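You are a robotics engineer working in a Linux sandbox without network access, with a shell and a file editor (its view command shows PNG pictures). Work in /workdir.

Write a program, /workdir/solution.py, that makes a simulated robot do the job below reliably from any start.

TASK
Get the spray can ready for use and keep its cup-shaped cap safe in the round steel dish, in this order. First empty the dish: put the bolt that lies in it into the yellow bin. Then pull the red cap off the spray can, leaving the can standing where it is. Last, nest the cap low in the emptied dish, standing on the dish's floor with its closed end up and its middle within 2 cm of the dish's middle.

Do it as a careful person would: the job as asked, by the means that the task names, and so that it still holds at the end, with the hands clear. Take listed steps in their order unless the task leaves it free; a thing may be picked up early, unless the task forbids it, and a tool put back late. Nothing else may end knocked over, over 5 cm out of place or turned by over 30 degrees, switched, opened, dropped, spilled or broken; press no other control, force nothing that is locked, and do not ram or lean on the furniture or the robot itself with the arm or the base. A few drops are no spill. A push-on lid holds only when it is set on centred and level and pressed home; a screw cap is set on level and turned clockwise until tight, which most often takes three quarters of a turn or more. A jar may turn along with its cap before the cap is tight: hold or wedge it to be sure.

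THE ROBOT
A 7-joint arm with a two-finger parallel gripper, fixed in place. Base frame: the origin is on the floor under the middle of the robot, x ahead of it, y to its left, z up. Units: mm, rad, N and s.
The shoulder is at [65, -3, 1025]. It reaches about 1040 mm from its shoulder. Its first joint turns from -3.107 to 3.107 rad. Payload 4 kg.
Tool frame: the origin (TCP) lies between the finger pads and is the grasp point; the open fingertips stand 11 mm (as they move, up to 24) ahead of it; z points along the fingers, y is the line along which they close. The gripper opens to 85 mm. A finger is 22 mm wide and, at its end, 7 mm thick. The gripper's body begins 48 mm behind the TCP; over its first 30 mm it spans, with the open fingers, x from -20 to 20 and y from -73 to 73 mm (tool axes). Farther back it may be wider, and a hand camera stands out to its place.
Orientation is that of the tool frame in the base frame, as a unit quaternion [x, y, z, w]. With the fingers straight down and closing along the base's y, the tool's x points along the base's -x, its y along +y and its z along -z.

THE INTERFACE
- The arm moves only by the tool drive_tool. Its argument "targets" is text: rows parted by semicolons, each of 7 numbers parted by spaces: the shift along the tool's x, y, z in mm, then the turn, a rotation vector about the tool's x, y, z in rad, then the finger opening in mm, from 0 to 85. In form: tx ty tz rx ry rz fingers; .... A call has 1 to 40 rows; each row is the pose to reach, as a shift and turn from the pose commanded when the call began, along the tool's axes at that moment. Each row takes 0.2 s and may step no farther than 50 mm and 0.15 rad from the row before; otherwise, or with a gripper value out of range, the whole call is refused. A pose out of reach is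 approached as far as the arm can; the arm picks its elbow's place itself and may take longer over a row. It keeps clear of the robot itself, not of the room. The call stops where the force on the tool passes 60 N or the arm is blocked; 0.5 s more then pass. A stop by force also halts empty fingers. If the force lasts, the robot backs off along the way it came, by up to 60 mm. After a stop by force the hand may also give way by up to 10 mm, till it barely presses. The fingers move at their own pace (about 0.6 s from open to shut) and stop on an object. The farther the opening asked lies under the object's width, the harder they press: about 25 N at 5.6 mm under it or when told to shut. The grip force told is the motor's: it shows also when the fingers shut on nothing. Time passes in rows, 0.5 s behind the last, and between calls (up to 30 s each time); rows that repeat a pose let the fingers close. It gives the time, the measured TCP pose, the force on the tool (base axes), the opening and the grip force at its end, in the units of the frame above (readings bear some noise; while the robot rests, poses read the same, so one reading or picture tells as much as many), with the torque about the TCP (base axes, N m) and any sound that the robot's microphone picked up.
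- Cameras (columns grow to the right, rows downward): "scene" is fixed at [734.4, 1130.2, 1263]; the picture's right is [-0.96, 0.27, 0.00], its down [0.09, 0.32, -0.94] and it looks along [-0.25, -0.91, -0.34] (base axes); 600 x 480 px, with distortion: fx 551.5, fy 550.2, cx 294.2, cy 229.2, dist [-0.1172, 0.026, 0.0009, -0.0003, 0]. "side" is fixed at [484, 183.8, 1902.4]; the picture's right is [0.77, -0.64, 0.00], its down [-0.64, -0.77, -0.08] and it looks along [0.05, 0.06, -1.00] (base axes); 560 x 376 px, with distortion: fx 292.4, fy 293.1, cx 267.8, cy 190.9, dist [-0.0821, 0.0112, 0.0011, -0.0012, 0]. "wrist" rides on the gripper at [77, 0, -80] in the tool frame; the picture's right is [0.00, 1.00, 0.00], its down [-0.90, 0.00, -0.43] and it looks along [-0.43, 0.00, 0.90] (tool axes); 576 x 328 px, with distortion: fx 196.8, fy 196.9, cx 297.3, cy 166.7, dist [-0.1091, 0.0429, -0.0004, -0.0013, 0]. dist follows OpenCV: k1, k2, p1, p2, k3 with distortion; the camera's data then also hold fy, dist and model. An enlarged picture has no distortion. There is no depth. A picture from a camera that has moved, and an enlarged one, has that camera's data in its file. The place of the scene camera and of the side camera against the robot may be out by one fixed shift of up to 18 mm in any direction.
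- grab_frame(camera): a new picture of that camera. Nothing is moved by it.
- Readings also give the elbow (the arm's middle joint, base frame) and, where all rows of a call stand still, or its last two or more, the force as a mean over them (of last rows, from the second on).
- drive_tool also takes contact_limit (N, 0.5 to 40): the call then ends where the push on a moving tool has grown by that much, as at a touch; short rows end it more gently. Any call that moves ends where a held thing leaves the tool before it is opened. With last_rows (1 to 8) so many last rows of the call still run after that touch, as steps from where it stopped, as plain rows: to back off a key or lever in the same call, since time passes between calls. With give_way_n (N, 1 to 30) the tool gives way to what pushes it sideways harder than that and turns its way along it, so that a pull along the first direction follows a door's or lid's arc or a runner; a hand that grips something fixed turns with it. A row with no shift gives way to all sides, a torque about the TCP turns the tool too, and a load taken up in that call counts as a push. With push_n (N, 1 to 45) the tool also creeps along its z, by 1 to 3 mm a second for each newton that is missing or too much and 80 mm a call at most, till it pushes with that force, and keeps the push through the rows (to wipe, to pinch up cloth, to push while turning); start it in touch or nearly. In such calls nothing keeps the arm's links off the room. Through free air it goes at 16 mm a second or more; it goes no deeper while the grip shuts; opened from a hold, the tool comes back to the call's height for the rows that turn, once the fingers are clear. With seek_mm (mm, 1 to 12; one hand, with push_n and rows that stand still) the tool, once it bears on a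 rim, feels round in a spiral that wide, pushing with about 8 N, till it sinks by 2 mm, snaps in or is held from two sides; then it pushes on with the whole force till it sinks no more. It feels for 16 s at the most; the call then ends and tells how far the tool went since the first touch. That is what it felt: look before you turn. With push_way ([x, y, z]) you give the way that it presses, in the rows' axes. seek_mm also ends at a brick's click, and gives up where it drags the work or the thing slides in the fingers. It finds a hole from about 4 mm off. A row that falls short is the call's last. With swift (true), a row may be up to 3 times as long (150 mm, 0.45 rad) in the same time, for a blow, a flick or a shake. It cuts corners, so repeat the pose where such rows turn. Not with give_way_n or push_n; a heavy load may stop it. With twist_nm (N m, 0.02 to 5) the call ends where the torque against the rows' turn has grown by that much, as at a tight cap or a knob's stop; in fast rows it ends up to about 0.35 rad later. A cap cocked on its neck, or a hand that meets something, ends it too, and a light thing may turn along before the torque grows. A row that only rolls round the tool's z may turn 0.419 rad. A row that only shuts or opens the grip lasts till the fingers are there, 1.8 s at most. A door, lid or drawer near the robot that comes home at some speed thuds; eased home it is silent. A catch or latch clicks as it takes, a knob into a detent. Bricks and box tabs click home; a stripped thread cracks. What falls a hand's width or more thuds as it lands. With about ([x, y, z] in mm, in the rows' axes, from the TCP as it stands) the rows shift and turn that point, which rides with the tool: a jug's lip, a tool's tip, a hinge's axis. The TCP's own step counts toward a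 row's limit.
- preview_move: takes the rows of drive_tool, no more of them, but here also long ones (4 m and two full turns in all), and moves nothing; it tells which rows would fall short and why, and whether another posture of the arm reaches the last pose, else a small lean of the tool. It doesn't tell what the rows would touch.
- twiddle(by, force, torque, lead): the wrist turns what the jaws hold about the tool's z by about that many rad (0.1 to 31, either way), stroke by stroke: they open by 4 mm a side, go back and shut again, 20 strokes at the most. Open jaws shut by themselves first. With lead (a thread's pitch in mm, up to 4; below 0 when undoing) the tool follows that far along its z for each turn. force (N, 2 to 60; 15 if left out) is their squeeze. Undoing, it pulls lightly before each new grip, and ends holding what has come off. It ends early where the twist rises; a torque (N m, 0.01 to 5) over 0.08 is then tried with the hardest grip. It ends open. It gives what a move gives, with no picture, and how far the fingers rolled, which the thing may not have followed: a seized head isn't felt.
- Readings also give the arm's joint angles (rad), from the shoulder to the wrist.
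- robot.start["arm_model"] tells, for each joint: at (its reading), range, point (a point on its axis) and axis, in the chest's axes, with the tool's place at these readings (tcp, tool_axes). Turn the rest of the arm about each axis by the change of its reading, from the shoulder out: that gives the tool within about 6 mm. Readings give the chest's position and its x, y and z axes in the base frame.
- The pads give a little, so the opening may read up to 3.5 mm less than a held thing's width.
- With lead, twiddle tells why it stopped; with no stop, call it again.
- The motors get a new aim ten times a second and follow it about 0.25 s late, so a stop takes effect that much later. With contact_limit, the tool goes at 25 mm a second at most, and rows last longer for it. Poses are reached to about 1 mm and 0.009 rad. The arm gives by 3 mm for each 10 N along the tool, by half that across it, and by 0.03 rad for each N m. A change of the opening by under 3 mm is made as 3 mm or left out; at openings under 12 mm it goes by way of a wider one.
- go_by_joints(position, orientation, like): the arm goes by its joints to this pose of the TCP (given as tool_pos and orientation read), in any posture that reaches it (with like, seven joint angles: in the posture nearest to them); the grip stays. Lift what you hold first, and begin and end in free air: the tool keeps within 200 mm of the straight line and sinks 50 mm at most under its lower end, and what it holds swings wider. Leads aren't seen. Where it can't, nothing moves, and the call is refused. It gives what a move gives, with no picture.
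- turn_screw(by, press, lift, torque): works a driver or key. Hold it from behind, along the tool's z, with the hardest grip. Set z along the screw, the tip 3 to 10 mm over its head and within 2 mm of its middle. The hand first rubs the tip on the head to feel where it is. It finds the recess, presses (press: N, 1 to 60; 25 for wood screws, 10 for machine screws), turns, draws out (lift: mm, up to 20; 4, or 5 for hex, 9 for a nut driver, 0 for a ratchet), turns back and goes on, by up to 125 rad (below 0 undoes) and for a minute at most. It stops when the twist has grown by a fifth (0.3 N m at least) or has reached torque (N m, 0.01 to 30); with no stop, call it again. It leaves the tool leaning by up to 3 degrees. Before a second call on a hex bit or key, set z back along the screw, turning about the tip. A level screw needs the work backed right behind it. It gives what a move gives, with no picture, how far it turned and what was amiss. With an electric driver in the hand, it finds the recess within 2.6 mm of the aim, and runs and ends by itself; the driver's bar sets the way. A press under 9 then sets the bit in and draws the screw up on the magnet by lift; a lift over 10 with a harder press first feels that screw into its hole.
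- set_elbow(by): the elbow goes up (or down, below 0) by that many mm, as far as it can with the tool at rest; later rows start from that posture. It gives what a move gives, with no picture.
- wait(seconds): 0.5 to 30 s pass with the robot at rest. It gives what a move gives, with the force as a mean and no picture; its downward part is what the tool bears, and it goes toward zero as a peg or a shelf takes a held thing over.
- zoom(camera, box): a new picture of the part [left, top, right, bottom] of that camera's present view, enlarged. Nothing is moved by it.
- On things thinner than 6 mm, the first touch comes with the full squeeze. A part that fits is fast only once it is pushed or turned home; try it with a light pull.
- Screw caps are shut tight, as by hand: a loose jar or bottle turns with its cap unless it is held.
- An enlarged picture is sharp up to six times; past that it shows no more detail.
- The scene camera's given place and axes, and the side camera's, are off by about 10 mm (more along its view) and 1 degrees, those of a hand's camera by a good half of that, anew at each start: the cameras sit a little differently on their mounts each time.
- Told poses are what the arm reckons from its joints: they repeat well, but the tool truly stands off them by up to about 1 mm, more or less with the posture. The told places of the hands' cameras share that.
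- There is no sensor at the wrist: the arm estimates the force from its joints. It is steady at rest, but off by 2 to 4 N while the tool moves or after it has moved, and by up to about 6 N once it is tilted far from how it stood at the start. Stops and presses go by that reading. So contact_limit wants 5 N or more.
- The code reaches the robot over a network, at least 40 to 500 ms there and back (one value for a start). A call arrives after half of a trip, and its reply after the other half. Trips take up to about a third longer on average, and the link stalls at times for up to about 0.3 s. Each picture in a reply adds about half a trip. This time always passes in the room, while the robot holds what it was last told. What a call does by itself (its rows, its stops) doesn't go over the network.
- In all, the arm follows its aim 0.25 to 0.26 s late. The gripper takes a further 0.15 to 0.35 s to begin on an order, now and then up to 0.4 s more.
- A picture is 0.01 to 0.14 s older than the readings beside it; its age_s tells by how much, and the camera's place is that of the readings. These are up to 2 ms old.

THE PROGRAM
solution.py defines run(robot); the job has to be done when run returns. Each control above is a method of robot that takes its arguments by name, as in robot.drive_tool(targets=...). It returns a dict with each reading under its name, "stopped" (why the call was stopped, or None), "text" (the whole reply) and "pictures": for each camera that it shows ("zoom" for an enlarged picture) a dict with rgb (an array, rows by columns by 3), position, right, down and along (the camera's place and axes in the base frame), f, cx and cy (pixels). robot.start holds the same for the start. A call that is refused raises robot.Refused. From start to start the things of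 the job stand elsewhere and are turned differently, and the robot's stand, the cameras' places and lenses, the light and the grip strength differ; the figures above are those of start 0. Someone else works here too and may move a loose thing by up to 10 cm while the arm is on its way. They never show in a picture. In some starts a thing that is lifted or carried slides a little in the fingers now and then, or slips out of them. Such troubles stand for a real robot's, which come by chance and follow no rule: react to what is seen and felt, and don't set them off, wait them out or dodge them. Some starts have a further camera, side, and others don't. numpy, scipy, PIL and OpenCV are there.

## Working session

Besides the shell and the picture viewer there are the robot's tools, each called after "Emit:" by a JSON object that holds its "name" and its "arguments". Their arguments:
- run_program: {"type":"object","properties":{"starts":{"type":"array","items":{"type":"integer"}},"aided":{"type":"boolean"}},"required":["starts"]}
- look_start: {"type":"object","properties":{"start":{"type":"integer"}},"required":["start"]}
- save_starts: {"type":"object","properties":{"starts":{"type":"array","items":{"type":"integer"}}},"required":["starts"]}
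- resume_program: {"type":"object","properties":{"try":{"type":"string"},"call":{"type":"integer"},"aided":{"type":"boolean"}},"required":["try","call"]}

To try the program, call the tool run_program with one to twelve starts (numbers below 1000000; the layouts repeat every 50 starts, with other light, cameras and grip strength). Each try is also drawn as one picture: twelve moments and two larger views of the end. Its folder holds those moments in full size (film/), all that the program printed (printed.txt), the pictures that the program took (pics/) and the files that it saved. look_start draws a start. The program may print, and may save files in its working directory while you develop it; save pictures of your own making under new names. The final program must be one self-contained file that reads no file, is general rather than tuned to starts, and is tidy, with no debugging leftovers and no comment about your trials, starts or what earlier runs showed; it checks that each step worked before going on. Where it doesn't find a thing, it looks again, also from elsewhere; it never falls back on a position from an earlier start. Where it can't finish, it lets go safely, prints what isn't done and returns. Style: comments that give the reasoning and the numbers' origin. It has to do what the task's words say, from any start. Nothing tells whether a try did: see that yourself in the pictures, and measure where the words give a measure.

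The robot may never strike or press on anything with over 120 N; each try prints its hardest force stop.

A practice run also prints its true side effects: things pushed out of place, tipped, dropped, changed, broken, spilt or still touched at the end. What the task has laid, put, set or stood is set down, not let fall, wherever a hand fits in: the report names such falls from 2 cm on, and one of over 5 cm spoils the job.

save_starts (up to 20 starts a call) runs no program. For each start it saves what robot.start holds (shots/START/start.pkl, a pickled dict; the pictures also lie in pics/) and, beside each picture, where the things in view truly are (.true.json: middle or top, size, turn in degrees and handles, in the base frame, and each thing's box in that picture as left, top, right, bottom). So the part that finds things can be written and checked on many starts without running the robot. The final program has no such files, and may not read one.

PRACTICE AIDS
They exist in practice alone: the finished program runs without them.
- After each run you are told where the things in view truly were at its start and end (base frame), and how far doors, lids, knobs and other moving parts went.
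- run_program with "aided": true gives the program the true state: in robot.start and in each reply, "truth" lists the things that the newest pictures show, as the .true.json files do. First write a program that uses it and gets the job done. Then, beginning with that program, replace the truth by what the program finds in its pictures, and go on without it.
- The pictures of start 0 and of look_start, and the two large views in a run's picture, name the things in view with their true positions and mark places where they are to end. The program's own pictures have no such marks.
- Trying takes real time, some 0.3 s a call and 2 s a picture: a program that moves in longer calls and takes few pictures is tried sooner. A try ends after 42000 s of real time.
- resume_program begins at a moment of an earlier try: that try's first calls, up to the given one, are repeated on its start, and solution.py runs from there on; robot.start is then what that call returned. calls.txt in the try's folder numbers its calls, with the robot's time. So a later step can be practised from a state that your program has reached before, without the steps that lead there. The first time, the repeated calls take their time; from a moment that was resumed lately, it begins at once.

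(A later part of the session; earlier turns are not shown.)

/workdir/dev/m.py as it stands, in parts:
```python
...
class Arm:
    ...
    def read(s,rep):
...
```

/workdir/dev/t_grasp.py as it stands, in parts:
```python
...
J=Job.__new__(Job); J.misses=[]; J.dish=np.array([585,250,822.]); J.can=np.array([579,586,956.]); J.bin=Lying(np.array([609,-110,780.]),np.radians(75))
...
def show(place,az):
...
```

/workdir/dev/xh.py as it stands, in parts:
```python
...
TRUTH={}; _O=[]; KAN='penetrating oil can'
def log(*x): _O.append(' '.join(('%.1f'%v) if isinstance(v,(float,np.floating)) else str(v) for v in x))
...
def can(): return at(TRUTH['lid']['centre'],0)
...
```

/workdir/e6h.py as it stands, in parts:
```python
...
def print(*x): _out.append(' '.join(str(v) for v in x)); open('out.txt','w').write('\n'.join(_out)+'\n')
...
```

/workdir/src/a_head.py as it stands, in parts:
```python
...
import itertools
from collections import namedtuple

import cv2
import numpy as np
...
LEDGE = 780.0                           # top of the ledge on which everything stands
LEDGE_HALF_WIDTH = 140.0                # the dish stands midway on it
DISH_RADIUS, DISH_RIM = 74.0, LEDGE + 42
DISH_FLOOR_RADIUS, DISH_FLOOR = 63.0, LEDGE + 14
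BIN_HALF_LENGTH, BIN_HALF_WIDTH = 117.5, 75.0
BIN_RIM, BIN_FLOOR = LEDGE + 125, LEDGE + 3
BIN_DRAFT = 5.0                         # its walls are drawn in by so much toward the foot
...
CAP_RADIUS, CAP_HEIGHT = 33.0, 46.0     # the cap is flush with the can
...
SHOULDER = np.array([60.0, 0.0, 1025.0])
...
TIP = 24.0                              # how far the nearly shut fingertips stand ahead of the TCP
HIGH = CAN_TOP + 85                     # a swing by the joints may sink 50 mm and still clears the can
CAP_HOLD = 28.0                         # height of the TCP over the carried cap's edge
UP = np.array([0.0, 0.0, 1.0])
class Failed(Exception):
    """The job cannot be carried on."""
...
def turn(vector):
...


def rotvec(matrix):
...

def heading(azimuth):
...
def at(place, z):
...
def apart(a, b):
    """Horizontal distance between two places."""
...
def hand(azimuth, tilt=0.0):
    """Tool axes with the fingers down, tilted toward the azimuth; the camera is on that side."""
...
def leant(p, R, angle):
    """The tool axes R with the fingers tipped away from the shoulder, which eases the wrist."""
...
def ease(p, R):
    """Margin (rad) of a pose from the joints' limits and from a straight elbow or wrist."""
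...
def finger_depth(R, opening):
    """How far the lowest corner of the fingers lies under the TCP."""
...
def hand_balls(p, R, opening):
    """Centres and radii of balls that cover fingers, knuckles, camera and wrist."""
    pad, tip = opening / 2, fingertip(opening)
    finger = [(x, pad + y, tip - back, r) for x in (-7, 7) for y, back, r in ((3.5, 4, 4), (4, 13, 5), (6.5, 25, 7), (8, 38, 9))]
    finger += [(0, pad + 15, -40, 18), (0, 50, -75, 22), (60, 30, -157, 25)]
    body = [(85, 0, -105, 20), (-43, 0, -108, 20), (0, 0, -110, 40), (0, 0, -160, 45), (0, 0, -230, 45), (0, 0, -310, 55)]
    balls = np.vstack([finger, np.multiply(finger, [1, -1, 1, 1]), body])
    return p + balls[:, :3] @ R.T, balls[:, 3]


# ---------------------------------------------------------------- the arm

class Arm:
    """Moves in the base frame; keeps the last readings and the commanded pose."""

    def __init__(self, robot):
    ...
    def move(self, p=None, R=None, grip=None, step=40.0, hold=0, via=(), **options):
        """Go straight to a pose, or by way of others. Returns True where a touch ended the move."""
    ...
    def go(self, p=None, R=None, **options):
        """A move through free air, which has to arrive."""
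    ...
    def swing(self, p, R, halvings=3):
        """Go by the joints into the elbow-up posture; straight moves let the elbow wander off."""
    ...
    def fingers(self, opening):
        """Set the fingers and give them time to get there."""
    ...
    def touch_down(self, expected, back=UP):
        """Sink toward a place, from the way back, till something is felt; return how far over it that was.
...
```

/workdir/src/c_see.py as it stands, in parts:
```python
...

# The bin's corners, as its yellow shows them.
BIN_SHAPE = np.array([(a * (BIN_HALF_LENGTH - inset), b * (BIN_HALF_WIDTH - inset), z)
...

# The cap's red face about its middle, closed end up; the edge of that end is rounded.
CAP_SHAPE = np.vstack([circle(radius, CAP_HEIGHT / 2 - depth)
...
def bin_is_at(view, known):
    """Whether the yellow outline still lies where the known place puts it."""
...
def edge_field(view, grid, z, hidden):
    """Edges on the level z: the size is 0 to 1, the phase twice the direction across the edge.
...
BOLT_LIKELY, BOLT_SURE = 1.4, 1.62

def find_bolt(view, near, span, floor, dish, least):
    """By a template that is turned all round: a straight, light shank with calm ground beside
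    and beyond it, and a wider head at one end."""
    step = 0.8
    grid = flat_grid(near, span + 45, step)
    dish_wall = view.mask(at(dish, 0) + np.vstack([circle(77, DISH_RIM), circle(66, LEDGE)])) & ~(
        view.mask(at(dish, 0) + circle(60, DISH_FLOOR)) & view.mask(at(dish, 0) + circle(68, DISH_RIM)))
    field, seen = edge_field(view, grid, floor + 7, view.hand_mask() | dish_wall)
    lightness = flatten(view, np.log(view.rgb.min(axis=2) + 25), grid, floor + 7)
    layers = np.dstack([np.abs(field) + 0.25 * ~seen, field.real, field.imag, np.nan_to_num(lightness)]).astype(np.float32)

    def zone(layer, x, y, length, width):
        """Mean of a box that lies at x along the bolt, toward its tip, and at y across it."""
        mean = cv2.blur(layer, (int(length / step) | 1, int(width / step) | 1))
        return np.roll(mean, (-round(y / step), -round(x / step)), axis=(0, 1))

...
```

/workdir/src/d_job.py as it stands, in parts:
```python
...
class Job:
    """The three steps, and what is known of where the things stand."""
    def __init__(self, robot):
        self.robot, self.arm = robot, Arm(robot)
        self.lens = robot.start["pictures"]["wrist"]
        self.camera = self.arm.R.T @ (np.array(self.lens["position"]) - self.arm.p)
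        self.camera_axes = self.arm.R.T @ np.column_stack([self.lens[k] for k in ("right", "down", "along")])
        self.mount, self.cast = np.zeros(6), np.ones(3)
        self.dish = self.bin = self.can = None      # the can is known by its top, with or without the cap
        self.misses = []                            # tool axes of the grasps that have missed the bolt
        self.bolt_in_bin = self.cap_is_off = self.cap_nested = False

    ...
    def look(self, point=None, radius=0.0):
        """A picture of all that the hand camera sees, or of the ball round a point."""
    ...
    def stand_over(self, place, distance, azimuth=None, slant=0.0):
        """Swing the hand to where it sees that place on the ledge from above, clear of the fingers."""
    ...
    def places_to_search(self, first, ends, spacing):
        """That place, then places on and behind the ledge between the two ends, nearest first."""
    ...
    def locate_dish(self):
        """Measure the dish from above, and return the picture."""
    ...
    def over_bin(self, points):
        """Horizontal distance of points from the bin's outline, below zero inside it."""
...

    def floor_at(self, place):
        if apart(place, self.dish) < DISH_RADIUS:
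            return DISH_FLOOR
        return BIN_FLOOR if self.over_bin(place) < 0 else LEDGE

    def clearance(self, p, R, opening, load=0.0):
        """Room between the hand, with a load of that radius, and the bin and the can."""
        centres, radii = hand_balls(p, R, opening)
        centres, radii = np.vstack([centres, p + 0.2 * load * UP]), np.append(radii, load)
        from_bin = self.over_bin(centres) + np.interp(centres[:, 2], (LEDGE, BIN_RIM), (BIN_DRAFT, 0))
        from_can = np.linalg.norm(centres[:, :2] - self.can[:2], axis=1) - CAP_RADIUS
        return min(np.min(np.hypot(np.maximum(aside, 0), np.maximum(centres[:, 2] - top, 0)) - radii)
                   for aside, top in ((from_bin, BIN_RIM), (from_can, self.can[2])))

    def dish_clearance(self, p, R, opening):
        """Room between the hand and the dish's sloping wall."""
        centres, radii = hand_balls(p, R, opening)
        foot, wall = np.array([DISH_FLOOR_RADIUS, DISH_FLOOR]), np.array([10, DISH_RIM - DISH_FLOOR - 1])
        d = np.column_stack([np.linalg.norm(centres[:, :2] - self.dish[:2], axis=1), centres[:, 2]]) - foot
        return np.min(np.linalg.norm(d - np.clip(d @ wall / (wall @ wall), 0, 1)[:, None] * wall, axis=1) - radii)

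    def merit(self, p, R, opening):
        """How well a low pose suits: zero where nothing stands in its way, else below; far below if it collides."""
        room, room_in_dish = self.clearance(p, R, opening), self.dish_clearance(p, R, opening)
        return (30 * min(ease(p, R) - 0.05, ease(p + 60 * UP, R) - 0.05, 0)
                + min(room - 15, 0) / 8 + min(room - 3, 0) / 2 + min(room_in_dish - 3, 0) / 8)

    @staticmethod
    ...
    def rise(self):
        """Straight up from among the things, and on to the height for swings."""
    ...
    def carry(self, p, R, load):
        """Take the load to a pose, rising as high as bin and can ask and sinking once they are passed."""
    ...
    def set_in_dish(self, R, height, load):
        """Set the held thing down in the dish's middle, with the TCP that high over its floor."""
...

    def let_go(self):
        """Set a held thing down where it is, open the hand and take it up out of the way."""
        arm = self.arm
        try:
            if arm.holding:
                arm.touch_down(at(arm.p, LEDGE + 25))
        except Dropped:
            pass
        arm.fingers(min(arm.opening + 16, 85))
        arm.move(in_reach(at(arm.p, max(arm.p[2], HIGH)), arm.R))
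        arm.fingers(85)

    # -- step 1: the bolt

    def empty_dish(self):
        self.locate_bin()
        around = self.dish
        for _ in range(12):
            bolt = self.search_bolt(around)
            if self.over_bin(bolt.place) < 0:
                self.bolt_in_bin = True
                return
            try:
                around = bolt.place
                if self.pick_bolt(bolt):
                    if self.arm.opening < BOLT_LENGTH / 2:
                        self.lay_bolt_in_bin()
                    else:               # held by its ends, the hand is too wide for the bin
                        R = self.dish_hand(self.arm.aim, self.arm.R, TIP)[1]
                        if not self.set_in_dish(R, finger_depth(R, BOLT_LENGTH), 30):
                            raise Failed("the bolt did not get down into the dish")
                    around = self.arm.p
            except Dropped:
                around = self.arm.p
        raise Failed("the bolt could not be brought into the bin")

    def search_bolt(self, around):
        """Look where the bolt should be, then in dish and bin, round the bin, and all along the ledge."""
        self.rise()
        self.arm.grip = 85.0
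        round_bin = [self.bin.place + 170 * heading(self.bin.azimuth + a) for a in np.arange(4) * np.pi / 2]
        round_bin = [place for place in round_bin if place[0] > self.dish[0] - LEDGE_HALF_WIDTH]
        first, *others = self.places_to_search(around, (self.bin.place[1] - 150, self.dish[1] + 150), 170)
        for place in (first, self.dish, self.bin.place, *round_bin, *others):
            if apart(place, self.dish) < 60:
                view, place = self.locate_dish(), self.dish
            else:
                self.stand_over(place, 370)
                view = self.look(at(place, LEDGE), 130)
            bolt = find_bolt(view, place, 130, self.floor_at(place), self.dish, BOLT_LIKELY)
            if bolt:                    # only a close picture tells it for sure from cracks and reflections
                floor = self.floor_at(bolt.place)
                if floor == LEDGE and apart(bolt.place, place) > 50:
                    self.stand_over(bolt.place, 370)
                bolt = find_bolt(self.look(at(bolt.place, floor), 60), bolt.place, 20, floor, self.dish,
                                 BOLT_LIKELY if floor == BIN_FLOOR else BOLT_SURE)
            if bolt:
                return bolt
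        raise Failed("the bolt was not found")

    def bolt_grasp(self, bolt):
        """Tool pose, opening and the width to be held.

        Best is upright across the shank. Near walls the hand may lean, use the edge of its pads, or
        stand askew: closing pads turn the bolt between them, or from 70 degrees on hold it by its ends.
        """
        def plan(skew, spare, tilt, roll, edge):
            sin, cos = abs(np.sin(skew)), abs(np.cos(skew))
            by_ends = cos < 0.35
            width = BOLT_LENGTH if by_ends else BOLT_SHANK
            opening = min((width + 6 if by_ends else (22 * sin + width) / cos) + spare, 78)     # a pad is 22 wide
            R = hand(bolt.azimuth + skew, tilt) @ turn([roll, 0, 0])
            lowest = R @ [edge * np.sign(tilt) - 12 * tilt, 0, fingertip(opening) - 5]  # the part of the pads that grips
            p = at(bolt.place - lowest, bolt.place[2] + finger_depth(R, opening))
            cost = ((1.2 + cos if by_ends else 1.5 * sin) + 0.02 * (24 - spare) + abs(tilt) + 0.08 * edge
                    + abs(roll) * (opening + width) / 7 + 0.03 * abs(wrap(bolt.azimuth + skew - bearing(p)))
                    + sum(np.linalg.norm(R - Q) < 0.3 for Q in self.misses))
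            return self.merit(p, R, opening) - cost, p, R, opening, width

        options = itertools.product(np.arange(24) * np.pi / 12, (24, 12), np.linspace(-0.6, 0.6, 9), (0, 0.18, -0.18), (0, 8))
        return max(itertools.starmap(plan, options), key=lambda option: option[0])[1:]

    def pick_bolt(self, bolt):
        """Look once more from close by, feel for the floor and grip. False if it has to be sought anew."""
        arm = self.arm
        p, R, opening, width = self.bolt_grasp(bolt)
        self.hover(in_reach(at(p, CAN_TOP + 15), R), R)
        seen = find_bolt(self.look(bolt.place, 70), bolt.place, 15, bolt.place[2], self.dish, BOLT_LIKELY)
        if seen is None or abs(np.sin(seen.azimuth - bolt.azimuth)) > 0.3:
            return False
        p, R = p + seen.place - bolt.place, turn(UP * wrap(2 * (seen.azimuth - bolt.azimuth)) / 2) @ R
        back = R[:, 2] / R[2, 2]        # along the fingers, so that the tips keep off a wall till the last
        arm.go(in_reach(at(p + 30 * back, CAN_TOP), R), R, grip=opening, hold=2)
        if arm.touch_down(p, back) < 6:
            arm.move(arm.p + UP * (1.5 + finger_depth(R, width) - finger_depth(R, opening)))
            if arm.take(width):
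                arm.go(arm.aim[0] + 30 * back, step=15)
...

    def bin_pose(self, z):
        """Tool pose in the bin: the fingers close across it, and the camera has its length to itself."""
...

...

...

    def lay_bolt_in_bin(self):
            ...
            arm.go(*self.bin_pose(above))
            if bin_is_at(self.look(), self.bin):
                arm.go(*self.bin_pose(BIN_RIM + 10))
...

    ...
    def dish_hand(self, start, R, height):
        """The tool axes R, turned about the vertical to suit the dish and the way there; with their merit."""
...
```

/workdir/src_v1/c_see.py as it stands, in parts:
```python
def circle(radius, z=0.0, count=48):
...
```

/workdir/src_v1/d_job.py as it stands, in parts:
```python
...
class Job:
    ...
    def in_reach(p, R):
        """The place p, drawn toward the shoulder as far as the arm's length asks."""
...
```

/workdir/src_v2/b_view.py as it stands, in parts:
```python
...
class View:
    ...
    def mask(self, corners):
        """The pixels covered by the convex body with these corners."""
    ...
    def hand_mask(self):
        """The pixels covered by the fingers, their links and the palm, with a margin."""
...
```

```bash
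cd /workdir; python - <<'EOF'
s=open('src/c_see.py').read()
s=s.replace('''def find_bolt(view, near, span, floor, dish, least):
    """By a template''','''def wall_mask(view, dish, box):
    """The pixels covered by the walls of dish and bin, whose rims, ribs and reflections look like shanks."""
    def walls(rim, foot, mouth, floor):
        return view.mask(np.vstack([rim, foot])) & ~(view.mask(mouth) & view.mask(floor))

    rings = ((77, DISH_RIM), (66, LEDGE), (68, DISH_RIM), (60, DISH_FLOOR))
    frames = ((-1, BIN_RIM), (BIN_DRAFT, LEDGE), (5, BIN_RIM), (BIN_DRAFT + 2, BIN_FLOOR))
    return (walls(*(at(dish, 0) + circle(*ring) for ring in rings))
            | walls(*(bin_frame(*frame) @ turn(UP * box.azimuth).T + at(box.place, 0) for frame in frames)))


def find_bolt(view, near, span, floor, walls, least):
    """By a template''')
a=s.index("    dish_wall = view.mask("); b=s.index("    field, seen = edge_field(view, grid, floor + 7")
s=s[:a]+s[b:]
s=s.replace("view.hand_mask() | dish_wall)","view.hand_mask() | walls)")
a=s.index("# The bin's corners, as its yellow"); b=s.index("# The cap's red face")
s=s[:a]+'''def bin_frame(inset, z):
    return np.array([(a * (BIN_HALF_LENGTH - inset), b * (BIN_HALF_WIDTH - inset), z) for a in (1, -1) for b in (1, -1)])


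# The bin's corners, as its yellow shows them.
BIN_SHAPE = np.vstack([bin_frame(1 + BIN_DRAFT, LEDGE), bin_frame(1, BIN_RIM)])

'''+s[b:]
open('src/c_see.py','w').write(s)

s=open('src/d_job.py').read()
a=s.index("    def search_bolt(self, around):"); b=s.index("    def bolt_grasp(self, bolt):")
s=s[:a]+'''    def sight_bolt(self, place, radius, span, least, view=None):
        """The bolt within a span round the place, from a picture of that radius."""
        floor = self.floor_at(place)
        view = view or self.look(at(place, floor), radius)
        return find_bolt(view, place, span, floor, wall_mask(view, self.dish, self.bin), least)

    def search_bolt(self, around):
        """Look where the bolt should be, then in dish and bin, round both, and all along the ledge."""
        self.rise()
        self.arm.grip = 85.0
        quarters = np.arange(4) * np.pi / 2
        beside = ([self.bin.place + 170 * heading(self.bin.azimuth + a) for a in quarters]
                  + [self.dish + 140 * heading(a) for a in quarters])
        beside.sort(key=lambda place: apart(place, around))
        first, *others = self.places_to_search(around, (self.bin.place[1] - 150, self.dish[1] + 150), 170)
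        for place in (first, self.dish, self.bin.place, *beside, *others):
            if apart(place, self.dish) < 60:
                view = self.locate_dish()
                bolt = self.sight_bolt(self.dish, 130, 130, BOLT_LIKELY, view)
            else:
                self.stand_over(place, 370)
                bolt = self.sight_bolt(place, 130, 130, BOLT_LIKELY)
            if bolt is None:
                continue
            # Only a close picture tells it for sure from cracks and other parts.
            least = BOLT_LIKELY if self.over_bin(bolt.place) < 0 else BOLT_SURE
            sure = self.sight_bolt(bolt.place, 60, 20, least)
            if sure is None and apart(bolt.place, place) > 50:
                self.stand_over(bolt.place, 370)
                sure = self.sight_bolt(bolt.place, 60, 20, least)
            if sure:
                return sure
        raise Failed("the bolt was not found")

'''+s[b:]
s=s.replace('''        seen = find_bolt(self.look(bolt.place, 70), bolt.place, 15, bolt.place[2], self.dish, BOLT_LIKELY)
        if seen is None or abs(np.sin(seen.azimuth - bolt.azimuth)) > 0.3:
            return False
''','''        seen = self.sight_bolt(bolt.place, 70, 15, BOLT_LIKELY)
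        if seen is None or abs(np.sin(seen.azimuth - bolt.azimuth)) > 0.3:
            self.unseen += 1
            if self.unseen % 2:         # moved, or hidden by a wall: if it is found anew, go by that
                return False
            seen = bolt
''')
s=s.replace("""        self.bolt_in_bin = self.cap_is_off""","""        self.unseen = 0                             # how often it did not show from the hand's place over it
        self.bolt_in_bin = self.cap_is_off""",1)
a=s.index("    def bin_pose(self, z):"); b=s.index("            if bin_is_at(self.look(), self.bin):")
s=s[:a]+'''    def bin_pose(self, z, azimuths=None):
        """Tool pose in the bin: the fingers close across it, and the camera has its length to itself."""
        def pose(azimuth, lean):
            p = at(self.bin.place, z) - 20 * heading(azimuth)
            return p, leant(p, hand(azimuth), lean)

        def merit(option):
            p, R = pose(*option)
            return (10 * min(ease(at(p, BIN_FLOOR + TIP), R), ease(at(p, BIN_RIM + 45), R), 0.05)
                    - 3 * option[1] - 0.1 * np.linalg.norm(rotvec(self.arm.R.T @ R)))

        azimuths = azimuths or (self.bin.azimuth, self.bin.azimuth + np.pi)
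        return pose(*max(itertools.product(azimuths, (0, 0.04, 0.08, 0.12)), key=merit))

    def lay_bolt_in_bin(self):
        """A bolt that falls rolls sideways, so it travels pointing across the ledge and cannot roll off."""
        arm, above = self.arm, BIN_RIM + 45
        p, R = self.bin_pose(above, [0.0])
        self.carry(in_reach(at(arm.p, DISH_RIM + 50), R), R, 30)
        self.carry(p, R, 30)
        for _ in range(4):
            arm.go(*self.bin_pose(above))
'''+s[b:]
open('src/d_job.py','w').write(s)
EOF
sed -n '/def lay_bolt_in_bin/,/step 2/p' src/d_job.py; sed -n '/def stand_over/,/def places_to/p' src/d_job.py
```

```text
    def lay_bolt_in_bin(self):
        """A bolt that falls rolls sideways, so it travels pointing across the ledge and cannot roll off."""
        arm, above = self.arm, BIN_RIM + 45
        p, R = self.bin_pose(above, [0.0])
        self.carry(in_reach(at(arm.p, DISH_RIM + 50), R), R, 30)
        self.carry(p, R, 30)
        for _ in range(4):
            arm.go(*self.bin_pose(above))
            if bin_is_at(self.look(), self.bin):
                arm.go(*self.bin_pose(BIN_RIM + 10))
                if arm.touch_down(at(arm.aim[0], BIN_FLOOR + TIP)) < 25:       # a bolt held aslant touches first
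                    arm.move(arm.p + UP)
                    arm.fingers(arm.opening + 12)
                    arm.go(at(arm.p, above))
                    return
                arm.go(at(arm.p, above))
            self.locate_bin()
        raise Failed("the hand did not get down into the bin")

    # -- step 2: the cap off the can
    def stand_over(self, place, distance, azimuth=None, slant=0.0):
        """Swing the hand to where it sees that place on the ledge from above, clear of the fingers."""
        R = hand(bearing(place) if azimuth is None else azimuth, 0.3 + slant)
        sight = np.array([-np.sin(0.2), 0.0, np.cos(0.2)])      # in the picture's upper half
        p = at(place, LEDGE) - R @ (sight * distance + self.camera)
        self.rise()
        self.arm.swing(in_reach(at(p, max(p[2], HIGH)), R), R)

    def places_to_search(self, first, ends, spacing):
```

```bash
cd /workdir; python - <<'EOF'
s=open('src/d_job.py').read()
s=s.replace('''                  + [self.dish + 140 * heading(a) for a in quarters])
        beside.sort(key=lambda place: apart(place, around))
''','''                  + [self.dish + 135 * heading(a) for a in quarters])
        beside = sorted((place for place in beside if place[0] > self.dish[0] - LEDGE_HALF_WIDTH),
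                        key=lambda place: apart(place, around))
''')
a=s.index("    def let_go(self):"); b=s.index("    # -- step 1")
s=s[:a]+'''    def let_go(self):
        """Set a held thing down, in the dish or else where it is, and take the open hand up out of the way."""
        arm = self.arm
        with suppress(Failed, Dropped):
            if arm.holding:
                self.set_in_dish(self.dish_hand(arm.aim, arm.aim[1], CAP_HOLD)[1], CAP_HOLD, 45)
        with suppress(Dropped):
            if arm.holding:
                arm.touch_down(at(arm.p, LEDGE + 25))
        arm.fingers(min(arm.opening + 16, 85))
        arm.move(in_reach(at(arm.p, max(arm.p[2], HIGH)), arm.R))
        arm.fingers(85)

'''+s[b:]
open('src/d_job.py','w').write(s)
s=open('src/a_head.py').read()
s=s.replace("from collections import namedtuple\n","from collections import namedtuple\nfrom contextlib import suppress\n")
open('src/a_head.py','w').write(s)
EOF
cat > dev/x_wall.py <<'EOF'
_lay=Job.lay_bolt_in_bin; _once=[1]
def _lay2(s):
    if not _once: return _lay(s)
    _once.pop(); arm=s.arm; rng=np.random.default_rng(SEED+int(s.dish.sum()*10)); d=rng.choice(DS); opts=[]
    if WALL=='bin':
        for k in range(4):
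            out=heading(s.bin.azimuth+k*np.pi/2); half=(BIN_HALF_LENGTH,BIN_HALF_WIDTH)[k%2]; q=s.bin.place+out*(half+85)
            opts.append((min(apart(q,s.dish)-110,125-abs(q[0]-s.dish[0]),620-apart(q,SHOULDER)),out,s.bin.place+out*half,q))
    else:
        for a in rng.uniform(0,6.28,12):
            out=heading(a); q=s.dish+out*125
            opts.append((min(s.over_bin(q)-100,110-abs(q[0]-s.dish[0]),apart(q,s.can)-160,620-apart(q,SHOULDER),0),out,s.dish+out*70,q))
    m,out,wall,q=max(opts,key=lambda o:o[0]); az=np.arctan2(-out[1],-out[0]); log('   DROP wall',d,round(m),q)
    R=max((hand(az+a) for a in (np.pi/2,-np.pi/2)),key=lambda R:ease(at(q,LEDGE+24),R))
    arm.move(at(arm.p,930)); arm.move(in_reach(at(q,930),R),R); arm.move(at(q,LEDGE+60)); arm.touch_down(at(q,LEDGE+24)); arm.move(arm.p+UP); arm.fingers(25); s.rise()
    R=max((hand(az,.6),hand(az+np.pi,-.6)),key=lambda R:ease(at(q+45*out,LEDGE+24),R))
    z=LEDGE+finger_depth(R,14)+2; a=at(q+40*out,z); arm.swing(in_reach(at(a,HIGH),R),R); arm.move(at(a,z+30),grip=14); arm.move(a)
    arm.move(at(wall+out*(d+24),z),step=5,contact_limit=12); arm.move(arm.p+40*out+20*UP); s.rise(); log('   DROP pushed',TRUTH['bolt']['centre'],'gap',((np.array(TRUTH['bolt']['centre'])-wall)@out).round())
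Job.lay_bolt_in_bin=_lay2
Job.keep_cap=lambda s:None
EOF
cat > dev/wl.sh <<'EOF'
#!/bin/bash
cd /workdir; r=$(ls runs | tail -1 | cut -c1-3)
for d in runs/${r}_start*; do echo "== $d"; awk '/DROP/{p=1} p' $d/out.txt | grep -E "DROP|touch_down/pick|take|heard|Error|left the|NOTE bolt" | grep -E "DROP|STOP|take|heard|Error|NOTE" | sed -E "s/ j \[[^]]*\]//; s/ F \[[^]]*\]//; s/ +/ /g; s/STOP stopped in row.*/S/; s/NOTE bolt \[ ?([-0-9.]+) ([-0-9. ]+)\] [-0-9.]+ /~/; s/\.[0-9] ?\]/]/; s/touch_down.pick_bolt/td/; s/fingers.take/take/" | cut -c1-100 | head -${1:-24} | tr '\n' ';'; echo; done
EOF
chmod +x dev/wl.sh; ./mk see "SEED=1;WALL='dish';DS=(2,8,16)\n$(cat dev/x_wall.py)"
```

```text
(no output)
```

Emit:
{"name": "run_program", "arguments": {"starts": [6,8,10,13,15,16], "aided": true}}

```text
start 6: the program ran to its end; ended at 129 s after 67 calls; force stops 0; side effects: none; picture: runs/055_start6/film.png
truly, at the start (base frame, mm): bolt middle [585.0, 200.0, 803.0], turned -90.0 degrees; parts bin middle [556.0, -214.0, 842.0], turned -13.0 degrees; penetrating oil can middle [670.0, 552.0, 861.0], turned 108.0 degrees; lid middle [670.0, 552.0, 933.0], turned 108.0 degrees; parts dish top [585.0, 200.0, 794.0], turned -90.0 degrees; steel parts dish middle [585.0, 200.0, 801.0], turned -90.0 degrees
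truly, at the end (base frame, mm): bolt middle [553.0, -233.0, 793.0], turned 76.0 degrees; parts bin middle [556.0, -214.0, 843.0], turned -13.0 degrees; penetrating oil can middle [670.0, 552.0, 861.0], turned 108.0 degrees; lid middle [670.0, 552.0, 933.0], turned 108.0 degrees; parts dish top [585.0, 200.0, 794.0], turned -90.0 degrees; rear axle nut middle [520.0, -490.0, 784.0], turned -90.0 degrees; reflector bag middle [782.0, -314.0, 811.0], turned -90.0 degrees; front axle nut middle [530.0, -525.0, 784.0], turned -90.0 degrees; spoke key middle [650.0, -500.0, 784.0], turned -80.0 degrees
Done: the bolt lies in the bin, the can stands open, and the cap is nested in the dish.

start 8: the program ran to its end; ended at 656 s after 463 calls; force stops 0; side effects: none; picture: runs/055_start8/film.png
truly, at the start (base frame, mm): bolt middle [535.0, 150.0, 803.0], turned -90.0 degrees; parts bin middle [490.0, -258.0, 842.0], turned 88.0 degrees; penetrating oil can middle [435.0, 371.0, 861.0], turned 149.0 degrees; lid middle [435.0, 371.0, 933.0], turned 149.0 degrees; parts dish top [535.0, 150.0, 794.0], turned -90.0 degrees
truly, at the end (base frame, mm): bolt middle [583.0, 93.0, 789.0], turned -137.0 degrees; parts bin middle [490.0, -258.0, 842.0], turned 88.0 degrees; penetrating oil can middle [435.0, 371.0, 861.0], turned 149.0 degrees; lid middle [435.0, 371.0, 933.0], turned 149.0 degrees; parts dish top [535.0, 149.0, 794.0], turned -88.0 degrees; spoke key middle [600.0, -550.0, 784.0], turned -80.0 degrees; reflector bag middle [733.0, -364.0, 811.0], turned -90.0 degrees; spanner middle [530.0, -650.0, 784.0], turned -8.0 degrees; black wrapped seat post middle [890.0, -532.0, 798.0], turned -90.0 degrees; black wrapped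 seat post middle [904.0, -507.0, 798.0], turned -90.0 degrees; sponge middle [470.0, -770.0, 796.0]; wrapped seat post middle [933.0, -410.0, 796.0], turned -90.0 degrees
truly, parts that move: spoke turns from -132 (shut) to 132 (open) degrees: 49.4 at the start, 49.4 to 49.4 on the way, 49.4 at the end; spoke turns from -132 (shut) to 132 (open) degrees: 6 at the start, 6 to 6 on the way, 6 at the end; spoke turns from -132 (shut) to 132 (open) degrees: 91.9 at the start, 91.9 to 91.9 on the way, 91.9 at the end; spoke turns from -132 (shut) to 132 (open) degrees: -37.3 at the start, -37.3 to -37.3 on the way, -37.3 at the end
Trouble: the bolt was not found
Trouble: the bolt was not found
Trouble: the bolt was not found
Not done: the bolt is not in the bin; the cap is not off the can; the cap is not nested in the dish

start 10: the program ran to its end; ended at 132 s after 76 calls; force stops 0; side effects: none; picture: runs/055_start10/film.png
truly, at the start (base frame, mm): bolt middle [535.0, 200.0, 803.0], turned -90.0 degrees; parts bin middle [522.0, -173.0, 842.0], turned -145.0 degrees; penetrating oil can middle [529.0, 543.0, 861.0], turned -2.0 degrees; lid middle [529.0, 543.0, 933.0], turned -2.0 degrees; parts dish top [535.0, 200.0, 794.0], turned -90.0 degrees; steel parts dish middle [535.0, 200.0, 801.0], turned -90.0 degrees
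truly, at the end (base frame, mm): bolt middle [512.0, -158.0, 793.0], turned -57.0 degrees; parts bin middle [522.0, -173.0, 843.0], turned -145.0 degrees; penetrating oil can middle [529.0, 543.0, 861.0], turned -2.0 degrees; lid middle [529.0, 543.0, 933.0], turned -2.0 degrees; parts dish top [536.0, 201.0, 794.0], turned -90.0 degrees; reflector bag middle [732.0, -314.0, 811.0], turned -90.0 degrees; steel parts dish middle [536.0, 201.0, 801.0], turned -90.0 degrees; rear axle nut middle [470.0, -490.0, 784.0], turned -90.0 degrees
Trouble: the arm does not reach the place
Done: the bolt lies in the bin, the can stands open, and the cap is nested in the dish.

start 13: the program ran to its end; ended at 329 s after 155 calls; force stops 0; side effects: none; picture: runs/055_start13/film.png
truly, at the start (base frame, mm): bolt middle [535.0, 200.0, 803.0], turned -90.0 degrees; parts bin middle [557.0, -228.0, 842.0], turned -162.0 degrees; penetrating oil can middle [626.0, 531.0, 861.0], turned -45.0 degrees; lid middle [626.0, 531.0, 933.0], turned -45.0 degrees; parts dish top [535.0, 200.0, 794.0], turned -90.0 degrees
truly, at the end (base frame, mm): bolt middle [550.0, -208.0, 790.0], turned 105.0 degrees; parts bin middle [557.0, -228.0, 843.0], turned -162.0 degrees; penetrating oil can middle [626.0, 531.0, 861.0], turned -45.0 degrees; lid middle [626.0, 531.0, 933.0], turned -45.0 degrees; parts dish top [527.0, 196.0, 794.0], turned -86.0 degrees; reflector bag middle [732.0, -314.0, 811.0], turned -90.0 degrees; rear axle nut middle [470.0, -490.0, 784.0], turned -90.0 degrees; front axle nut middle [480.0, -525.0, 784.0], turned -90.0 degrees; spoke key middle [600.0, -500.0, 784.0], turned -80.0 degrees
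Done: the bolt lies in the bin, the can stands open, and the cap is nested in the dish.

start 15: the program ran to its end; ended at 1869 s after 1999 calls; force stops 0; side effects: none; picture: runs/055_start15/film.png
truly, at the start (base frame, mm): bolt middle [535.0, 200.0, 803.0], turned -90.0 degrees; parts bin middle [567.0, -282.0, 842.0], turned -5.0 degrees; penetrating oil can middle [508.0, 618.0, 861.0], turned 97.0 degrees; lid middle [508.0, 618.0, 933.0], turned 97.0 degrees; parts dish top [535.0, 200.0, 794.0], turned -90.0 degrees
truly, at the end (base frame, mm): bolt middle [495.0, 259.0, 789.0], turned -153.0 degrees; parts bin middle [567.0, -282.0, 842.0], turned -5.0 degrees; penetrating oil can middle [508.0, 618.0, 861.0], turned 97.0 degrees; lid middle [508.0, 618.0, 933.0], turned 97.0 degrees; parts dish top [535.0, 200.0, 794.0], turned -90.0 degrees; rear axle nut middle [470.0, -490.0, 784.0], turned -90.0 degrees
Trouble: the bolt could not be brought into the bin
Trouble: the bolt could not be brought into the bin
Trouble: the bolt could not be brought into the bin
Not done: the bolt is not in the bin; the cap is not off the can; the cap is not nested in the dish

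start 16: the program ran to its end; ended at 160 s after 83 calls; force stops 0; side effects: none; picture: runs/055_start16/film.png
truly, at the start (base frame, mm): bolt middle [535.0, 200.0, 803.0], turned -90.0 degrees; parts bin middle [516.0, -317.0, 842.0], turned 102.0 degrees; penetrating oil can middle [575.0, 588.0, 861.0], turned 72.0 degrees; lid middle [575.0, 588.0, 933.0], turned 72.0 degrees; parts dish top [535.0, 200.0, 794.0], turned -90.0 degrees
truly, at the end (base frame, mm): bolt middle [499.0, -322.0, 793.0], turned 12.0 degrees; parts bin middle [516.0, -317.0, 843.0], turned 102.0 degrees; penetrating oil can middle [575.0, 588.0, 861.0], turned 72.0 degrees; lid middle [575.0, 588.0, 933.0], turned 72.0 degrees; parts dish top [528.0, 233.0, 794.0], turned -74.0 degrees; rear axle nut middle [470.0, -490.0, 784.0], turned -90.0 degrees; front axle nut middle [480.0, -525.0, 784.0], turned -90.0 degrees; reflector bag middle [732.0, -314.0, 811.0], turned -90.0 degrees; spoke key middle [600.0, -500.0, 784.0], turned -80.0 degrees; spanner middle [530.0, -600.0, 784.0], turned -8.0 degrees
Done: the bolt lies in the bin, the can stands open, and the cap is nested in the dish.
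```

```bash
cd /workdir; dev/wl.sh
```

```text
== runs/055_start10
 DROP wall 2 0 [445.7 118.2 822. ]; ~2.35; ~2.36; ~2.47;56 101s td [448.8 112.2 802] o 33.9 0.5 b [450, 114, 789]/0 S;58 103s take [448.8 112.2 804] o 9.8 36.0 b [448, 112, 789]/0 ; ~2.17; ~2.14;
== runs/055_start13
 DROP wall 16 0 [473.9 90.1 822. ]; DROP pushed [492.0, 125.0, 789] gap 16.0; ~2.4; ~2.56; ~2.45;47 109s td [491.8 127.1 809] o 34.8 1.9 b [492, 124, 789]/0 S;48 111s td [491.1 125.9 809] o 34.4 0.5 b [492, 124, 789]/0 S; ~2.46; ~2.47; ~2.22;61 144s td [490.8 124.9 820] o 33.6 0.4 b [492, 124, 789]/0 S;62 146s td [491.6 124.7 817. ] o 34.0 1.1 b [492, 124, 789]/0 S; ~2.01; ~2.15; ~1.02; ~2.02; ~2.19; ~1.03;84 192s td [487.7 123. 793] o 78.0 0.2 b [492, 124, 789]/0 S;86 196s take [487.8 122.8 800] o 57.6 25.7 b [490, 126, 789]/0 ; ~2.16; ~1.85; ~2.05;106 237s td [534.4 204.4 817. ] o 34.4 0.2 b [535, 204, 802]/0 S;
== runs/055_start15
 DROP wall 2 0 [467.4 303.8 822. ]; DROP pushed [495.0, 259.0, 789] gap 2.0; ~1.1; ~0.7; ~0.65; ~0.54; ~1.25; ~0.62; ~0.35; ~0.85; ~1.71; ~1.72; ~0.59; ~1.46; ~1.58; ~0.5; ~0.7; ~0.64; ~1.69; ~1.73; ~0.6;115 168s take [ 299.8 -222.9 789] o 0.0 32.9 b [495, 259, 789]/0 ; ~1.42; ~1.61;
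== runs/055_start16
 DROP wall 16 0 [475.4 88.6 822. ]; DROP pushed [493.0, 124.0, 789] gap 15.0; ~2.46; ~2.66; ~2.5;47 93s td [493.3 127.1 806] o 37.1 1.7 b [493, 122, 789]/0 S;49 96s take [491.3 124. 810] o 22.8 27.8 b [493, 122, 789]/0 ; ~2.23; ~2.32; ~2.21;63 125s td [494.5 122.9 803] o 33.7 0.1 b [493, 123, 789]/0 S;65 128s take [495.2 123. 806] o 9.5 38.2 b [494, 124, 789]/1 ; ~2.25; ~2.16;
== runs/055_start6
 DROP wall 2 0 [509.4 99.5 822. ]; DROP pushed [491.0, 48.0, 789] gap 107.0; ~2.14; ~2.1; ~2.09;47 93s td [491.2 50.9 803] o 34.4 0.4 b [491, 48, 789]/0 S;49 96s take [491.5 50.7 805] o 9.6 26.9 b [492, 50, 789]/1 ; ~2.32; ~2.49;
== runs/055_start8
 DROP wall 2 0 [617.2 55.1 822. ]; DROP pushed [582.0, 93.0, 789] gap 3.0; ~1.75; ~1.96; ~1.11; ~1.03; ~0.97; ~0.46; ~1.09; ~0.95; ~1.31; ~1.19; ~0.93; ~1.42; ~1.42; ~1.07; ~1.38; ~1.42; ~1.64; ~1.16;90 151s td [585.6 91.4 816] o 34.5 0.3 b [582, 93, 789]/0 S;91 152s td [585.8 91.3 816] o 34.5 0.9 b [583, 93, 789]/0 S; ~1.05; ~0.98;
```

```bash
cd /workdir; python - <<'EOF'
s=open('src/d_job.py').read()
old=s[s.index("        quarters = np.arange(4)"):s.index("        first, *others = self.places_to_search(around, (self.bin")]
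new='''        edge = self.dish[0] - LEDGE_HALF_WIDTH
        beside = ([self.bin.place + 170 * heading(self.bin.azimuth + a) for a in np.arange(4) * np.pi / 2]
                  + [self.dish + 180 * heading(a) for a in np.arange(6) * np.pi / 3])     # these see under the rims
        beside = sorted((place for place in beside if place[0] > edge), key=lambda place: apart(place, around))
'''
s=s.replace(old,new).replace("            if bolt is None:\n                continue\n","            if bolt is None or bolt.place[0] < edge - 10:\n                continue\n")
s=s.replace('''        return (30 * min(ease(p, R) - 0.05, ease(p + 60 * UP, R) - 0.05, 0)
                + min(room - 15, 0) / 8 + min(room - 3, 0) / 2 + min(room_in_dish - 3, 0) / 8)
''','''        return (30 * min(ease(p, R) - 0.05, ease(p + 60 * UP, R) - 0.05, 0)
                + min(room - 15, 0) / 8 + min(room_at_dish - 3, 0) / 8 + min(room - 3, room_at_dish - 1, 0) / 2)
''').replace("room, room_in_dish =","room, room_at_dish =")
s=s.replace("        for _ in range(12):\n            bolt = self.search_bolt","        for _ in range(10):\n            bolt = self.search_bolt")
open('src/d_job.py','w').write(s)
EOF
cat >> dev/t_grasp.py <<'EOF'
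for r in (72,78,86,95):
  for b in (-1.57,0.8,2.2):
    print('out',r,b,end=' '); show(at(J.dish+r*heading(b),LEDGE),b+1.57)
EOF
./mk see ""; python dev/t_grasp.py | tail -17; grep -E "DROP|_lay2|take" runs/055_start16/out.txt | sed -E "s/ j \[[^]]*\]//; s/ +/ /g" | cut -c1-130 | sed -n 8,20p; python - <<'EOF'
import pickle
for e in pickle.load(open('/workdir/runs/055_start16/log.pkl','rb')): print(e['n'],e['truth']['parts dish']['top'][:2],end='; ')
EOF
```

```text
dish (0, 0) 1.57 skew -180 tilt 0.00 roll 0.00 open 34 w 10 room 166.0 dish 36.6 ease 0.79 off [ 0.  0. 23.]  0.5s
dish (30, 0) 1.57 skew -180 tilt 0.00 roll 0.00 open 34 w 10 room 171.3 dish 8.7 ease 0.71 off [ 0.  0. 23.]  0.5s
dish (47, 0) 1.57 skew -180 tilt 0.00 roll 0.18 open 22 w 10 room 170.2 dish 0.5 ease 0.60 off [-3.  0. 27.]  0.5s
dish (0, 47) 0 skew -180 tilt 0.00 roll -0.18 open 22 w 10 room 187.7 dish 0.5 ease 0.71 off [ 0. -3. 27.]  0.5s
dish (30, 0) 0 skew -180 tilt 0.00 roll 0.00 open 34 w 10 room 162.0 dish 17.1 ease 0.71 off [ 0.  0. 23.]  0.5s
out 72 -1.57 skew -180 tilt 0.00 roll 0.00 open 34 w 10 room 85.7 dish 6.6 ease 0.69 off [ 0.  0. 23.]  0.5s
out 72 0.8 skew    0 tilt 0.00 roll 0.00 open 34 w 10 room 202.6 dish 6.6 ease 0.50 off [ 0.  0. 23.]  0.5s
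out 72 2.2 skew    0 tilt 0.00 roll 0.00 open 34 w 10 room 160.4 dish 6.6 ease 0.74 off [ 0.  0. 23.]  0.5s
out 78 -1.57 skew -180 tilt 0.00 roll 0.00 open 34 w 10 room 79.8 dish 0.7 ease 0.69 off [ 0.  0. 23.]  0.6s
out 78 0.8 skew    0 tilt 0.00 roll 0.00 open 34 w 10 room 198.8 dish 0.7 ease 0.47 off [ 0.  0. 23.]  0.5s
out 78 2.2 skew    0 tilt 0.00 roll 0.00 open 34 w 10 room 155.6 dish 0.7 ease 0.74 off [ 0.  0. 23.]  0.5s
out 86 -1.57 skew  -90 tilt 0.00 roll 0.00 open 78 w 58 room 79.9 dish 10.1 ease 0.66 off [ 0.  0. 14.]  0.5s
out 86 0.8 skew   90 tilt 0.00 roll 0.00 open 78 w 58 room 169.4 dish 10.1 ease 0.43 off [ 0.  0. 14.]  0.6s
out 86 2.2 skew  -90 tilt 0.00 roll 0.00 open 78 w 58 room 182.1 dish 10.1 ease 0.72 off [ 0.  0. 14.]  0.5s
out 95 -1.57 skew  -90 tilt 0.00 roll 0.00 open 78 w 58 room 71.0 dish 17.9 ease 0.66 off [ 0.  0. 14.]  0.5s
out 95 0.8 skew   90 tilt 0.00 roll 0.00 open 78 w 58 room 165.9 dish 17.9 ease 0.37 off [ 0.  0. 14.]  0.5s
out 95 2.2 skew  -90 tilt 0.00 roll 0.00 open 78 w 58 room 175.0 dish 17.9 ease 0.72 off [ 0.  0. 14.]  0.5s
27 50s _lay2/empty_dish [475.4 89.3 806.4] F [-0.2 0.5 0.8] o 9.5 37.8 b [475, 89, 790]/1 
28 52s fingers/_lay2 [475.4 89.3 806.4] F [-0.1 0.5 1.1] o 25.2 0.1 b [475, 89, 789]/0 
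29 54s rise/_lay2 [ 475.3 89.2 1041.2] F [-0.6 -0.5 0.7] o 25.2 0.0 b [475, 89, 789]/0 
30 62s swing/_lay2 [ 456.9 53. 1040.7] F [0. 0.7 1.3] o 25.2 0.0 b [475, 89, 789]/0 
31 62s swing/_lay2 [ 456.3 53.9 1041.6] F [-0.2 0.4 1.8] o 25.2 0.1 b [475, 89, 789]/0 
32 64s _lay2/empty_dish [456.2 53.4 836.7] F [-0.2 -0.3 0.3] o 13.9 0.0 b [475, 89, 789]/0 
33 65s _lay2/empty_dish [457.2 53.4 806.6] F [-0.5 0. 1.8] o 13.9 0.0 b [475, 89, 789]/0 
34 68s _lay2/empty_dish [482.7 102.9 806.9] F [-2. 1.1 0.8] o 13.9 0.1 b [493, 124, 789]/0 
35 68s _lay2/empty_dish [464.1 67.8 827. ] F [-0.6 -1.2 -0.6] o 13.9 0.1 b [493, 124, 789]/0 
36 70s rise/_lay2 [ 463.8 67.5 1042. ] F [-0.8 0.7 1.3] o 13.9 0.0 b [493, 124, 789]/0 
 DROP pushed [493.0, 124.0, 789.0] gap 15.0
49 96s fingers/take [491.3 124. 810.3] F [-2. -0. 6.8] o 22.8 27.8 b [493, 122, 789]/0 
65 128s fingers/take [495.2 123. 806.3] F [0. 0.6 0.1] o 9.5 38.2 b [494, 124, 789]/1 
3 [535.0, 200.0]; 4 [535.0, 200.0]; 7 [535.0, 200.0]; 10 [535.0, 200.0]; 11 [535.0, 200.0]; 15 [535.0, 200.0]; 39 [535.0, 200.0]; 40 [535.0, 200.0]; 44 [535.0, 200.0]; 55 [528.0, 233.0]; 56 [528.0, 233.0]; 60 [528.0, 233.0]; 72 [528.0, 233.0]; 82 [528.0, 233.0]; 83 [528.0, 233.0]; 
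```

```bash
cd /workdir; python - <<'EOF'
s=open('src/d_job.py').read()
a=s.index('    def floor_at(self, place):'); b=s.index('    def merit(self, p, R, opening):')
s=s[:a]+'''    def floor_at(self, place):
        if apart(place, self.dish) < DISH_FLOOR_RADIUS:
            return DISH_FLOOR
        return BIN_FLOOR if self.over_bin(place) < -BIN_DRAFT else LEDGE

    def clearance(self, p, R, opening, load=0.0):
        """Room between the hand, with a load of that radius, and the bin and the can."""
        centres, radii = hand_balls(p, R, opening)
        centres, radii = np.vstack([centres, p + 0.2 * load * UP]), np.append(radii, load)
        from_bin = self.over_bin(centres) + np.interp(centres[:, 2], (LEDGE, BIN_RIM), (BIN_DRAFT, 0))
        from_can = np.linalg.norm(centres[:, :2] - self.can[:2], axis=1) - CAP_RADIUS
        return min(room_beside(from_bin, BIN_RIM, centres, radii), room_beside(from_can, self.can[2], centres, radii))

    def dish_clearance(self, p, R, opening):
        """Room between the hand and the dish's sloping wall; to a hand outside, the dish is solid."""
        centres, radii = hand_balls(p, R, opening)
        out = np.linalg.norm(centres[:, :2] - self.dish[:2], axis=1)
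        if apart(p, self.dish) > DISH_FLOOR_RADIUS:
            wall = np.interp(centres[:, 2], (DISH_FLOOR, DISH_RIM), (DISH_FLOOR_RADIUS + 3, DISH_RADIUS))
            return room_beside(out - wall, DISH_RIM, centres, radii)
        d, wall = np.column_stack([out - DISH_FLOOR_RADIUS, centres[:, 2] - DISH_FLOOR]), np.array([10, DISH_RIM - DISH_FLOOR - 1])
        return np.min(np.linalg.norm(d - np.clip(d @ wall / (wall @ wall), 0, 1)[:, None] * wall, axis=1) - radii)

'''+s[b:]
s=s.replace("            if self.over_bin(bolt.place) < 0:\n                self.bolt_in_bin","            if bolt.place[2] == BIN_FLOOR:\n                self.bolt_in_bin")
s=s.replace("least = BOLT_LIKELY if self.over_bin(bolt.place) < 0 else BOLT_SURE","least = BOLT_LIKELY if self.floor_at(bolt.place) == BIN_FLOOR else BOLT_SURE")
s=s.replace("if bolt.place[2] == BIN_FLOOR:","if self.floor_at(bolt.place) == BIN_FLOOR:")
open('src/d_job.py','w').write(s)
s=open('src/a_head.py').read()
s=s.replace('''    return p + balls[:, :3] @ R.T, balls[:, 3]
''','''    return p + balls[:, :3] @ R.T, balls[:, 3]


def room_beside(aside, top, centres, radii):
    """Least room between balls and a solid with that top, from whose wall they are so far aside."""
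    over = centres[:, 2] - top
    return np.min(np.hypot(np.maximum(aside, 0), np.maximum(over, 0)) + np.minimum(np.maximum(aside, over), 0) - radii)
''')
open('src/a_head.py','w').write(s)
EOF
./mk see ""; python dev/t_grasp.py | tail -12;  ./mk see "SEED=1;WALL='dish';DS=(2,8,16)\n$(cat dev/x_wall.py)"
```

```text
out 72 -1.57 skew  -90 tilt 0.30 roll 0.00 open 78 w 58 room 65.7 dish 3.0 ease 0.59 off [ 0.  1. 16.]  0.5s
out 72 0.8 skew   90 tilt -0.15 roll 0.00 open 78 w 58 room 166.2 dish 0.4 ease 0.20 off [-0. -0. 15.]  0.5s
out 72 2.2 skew  -90 tilt 0.30 roll 0.00 open 78 w 58 room 166.5 dish 3.0 ease 0.76 off [ 0. -1. 16.]  0.5s
out 78 -1.57 skew  -90 tilt 0.00 roll 0.00 open 78 w 58 room 87.8 dish 3.3 ease 0.67 off [ 0.  0. 14.]  0.6s
out 78 0.8 skew   90 tilt 0.00 roll 0.00 open 78 w 58 room 172.7 dish 3.3 ease 0.47 off [ 0.  0. 14.]  0.6s
out 78 2.2 skew  -90 tilt 0.00 roll 0.00 open 78 w 58 room 188.5 dish 3.3 ease 0.72 off [ 0.  0. 14.]  0.6s
out 86 -1.57 skew  -90 tilt 0.00 roll 0.00 open 78 w 58 room 79.9 dish 10.0 ease 0.66 off [ 0.  0. 14.]  0.6s
out 86 0.8 skew   90 tilt 0.00 roll 0.00 open 78 w 58 room 169.4 dish 10.0 ease 0.43 off [ 0.  0. 14.]  0.5s
out 86 2.2 skew  -90 tilt 0.00 roll 0.00 open 78 w 58 room 182.1 dish 10.0 ease 0.72 off [ 0.  0. 14.]  0.5s
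out 95 -1.57 skew  -90 tilt 0.00 roll 0.00 open 78 w 58 room 71.0 dish 17.9 ease 0.66 off [ 0.  0. 14.]  0.5s
out 95 0.8 skew   90 tilt 0.00 roll 0.00 open 78 w 58 room 165.9 dish 17.9 ease 0.37 off [ 0.  0. 14.]  0.5s
out 95 2.2 skew  -90 tilt 0.00 roll 0.00 open 78 w 58 room 175.0 dish 17.9 ease 0.72 off [ 0.  0. 14.]  0.5s
```

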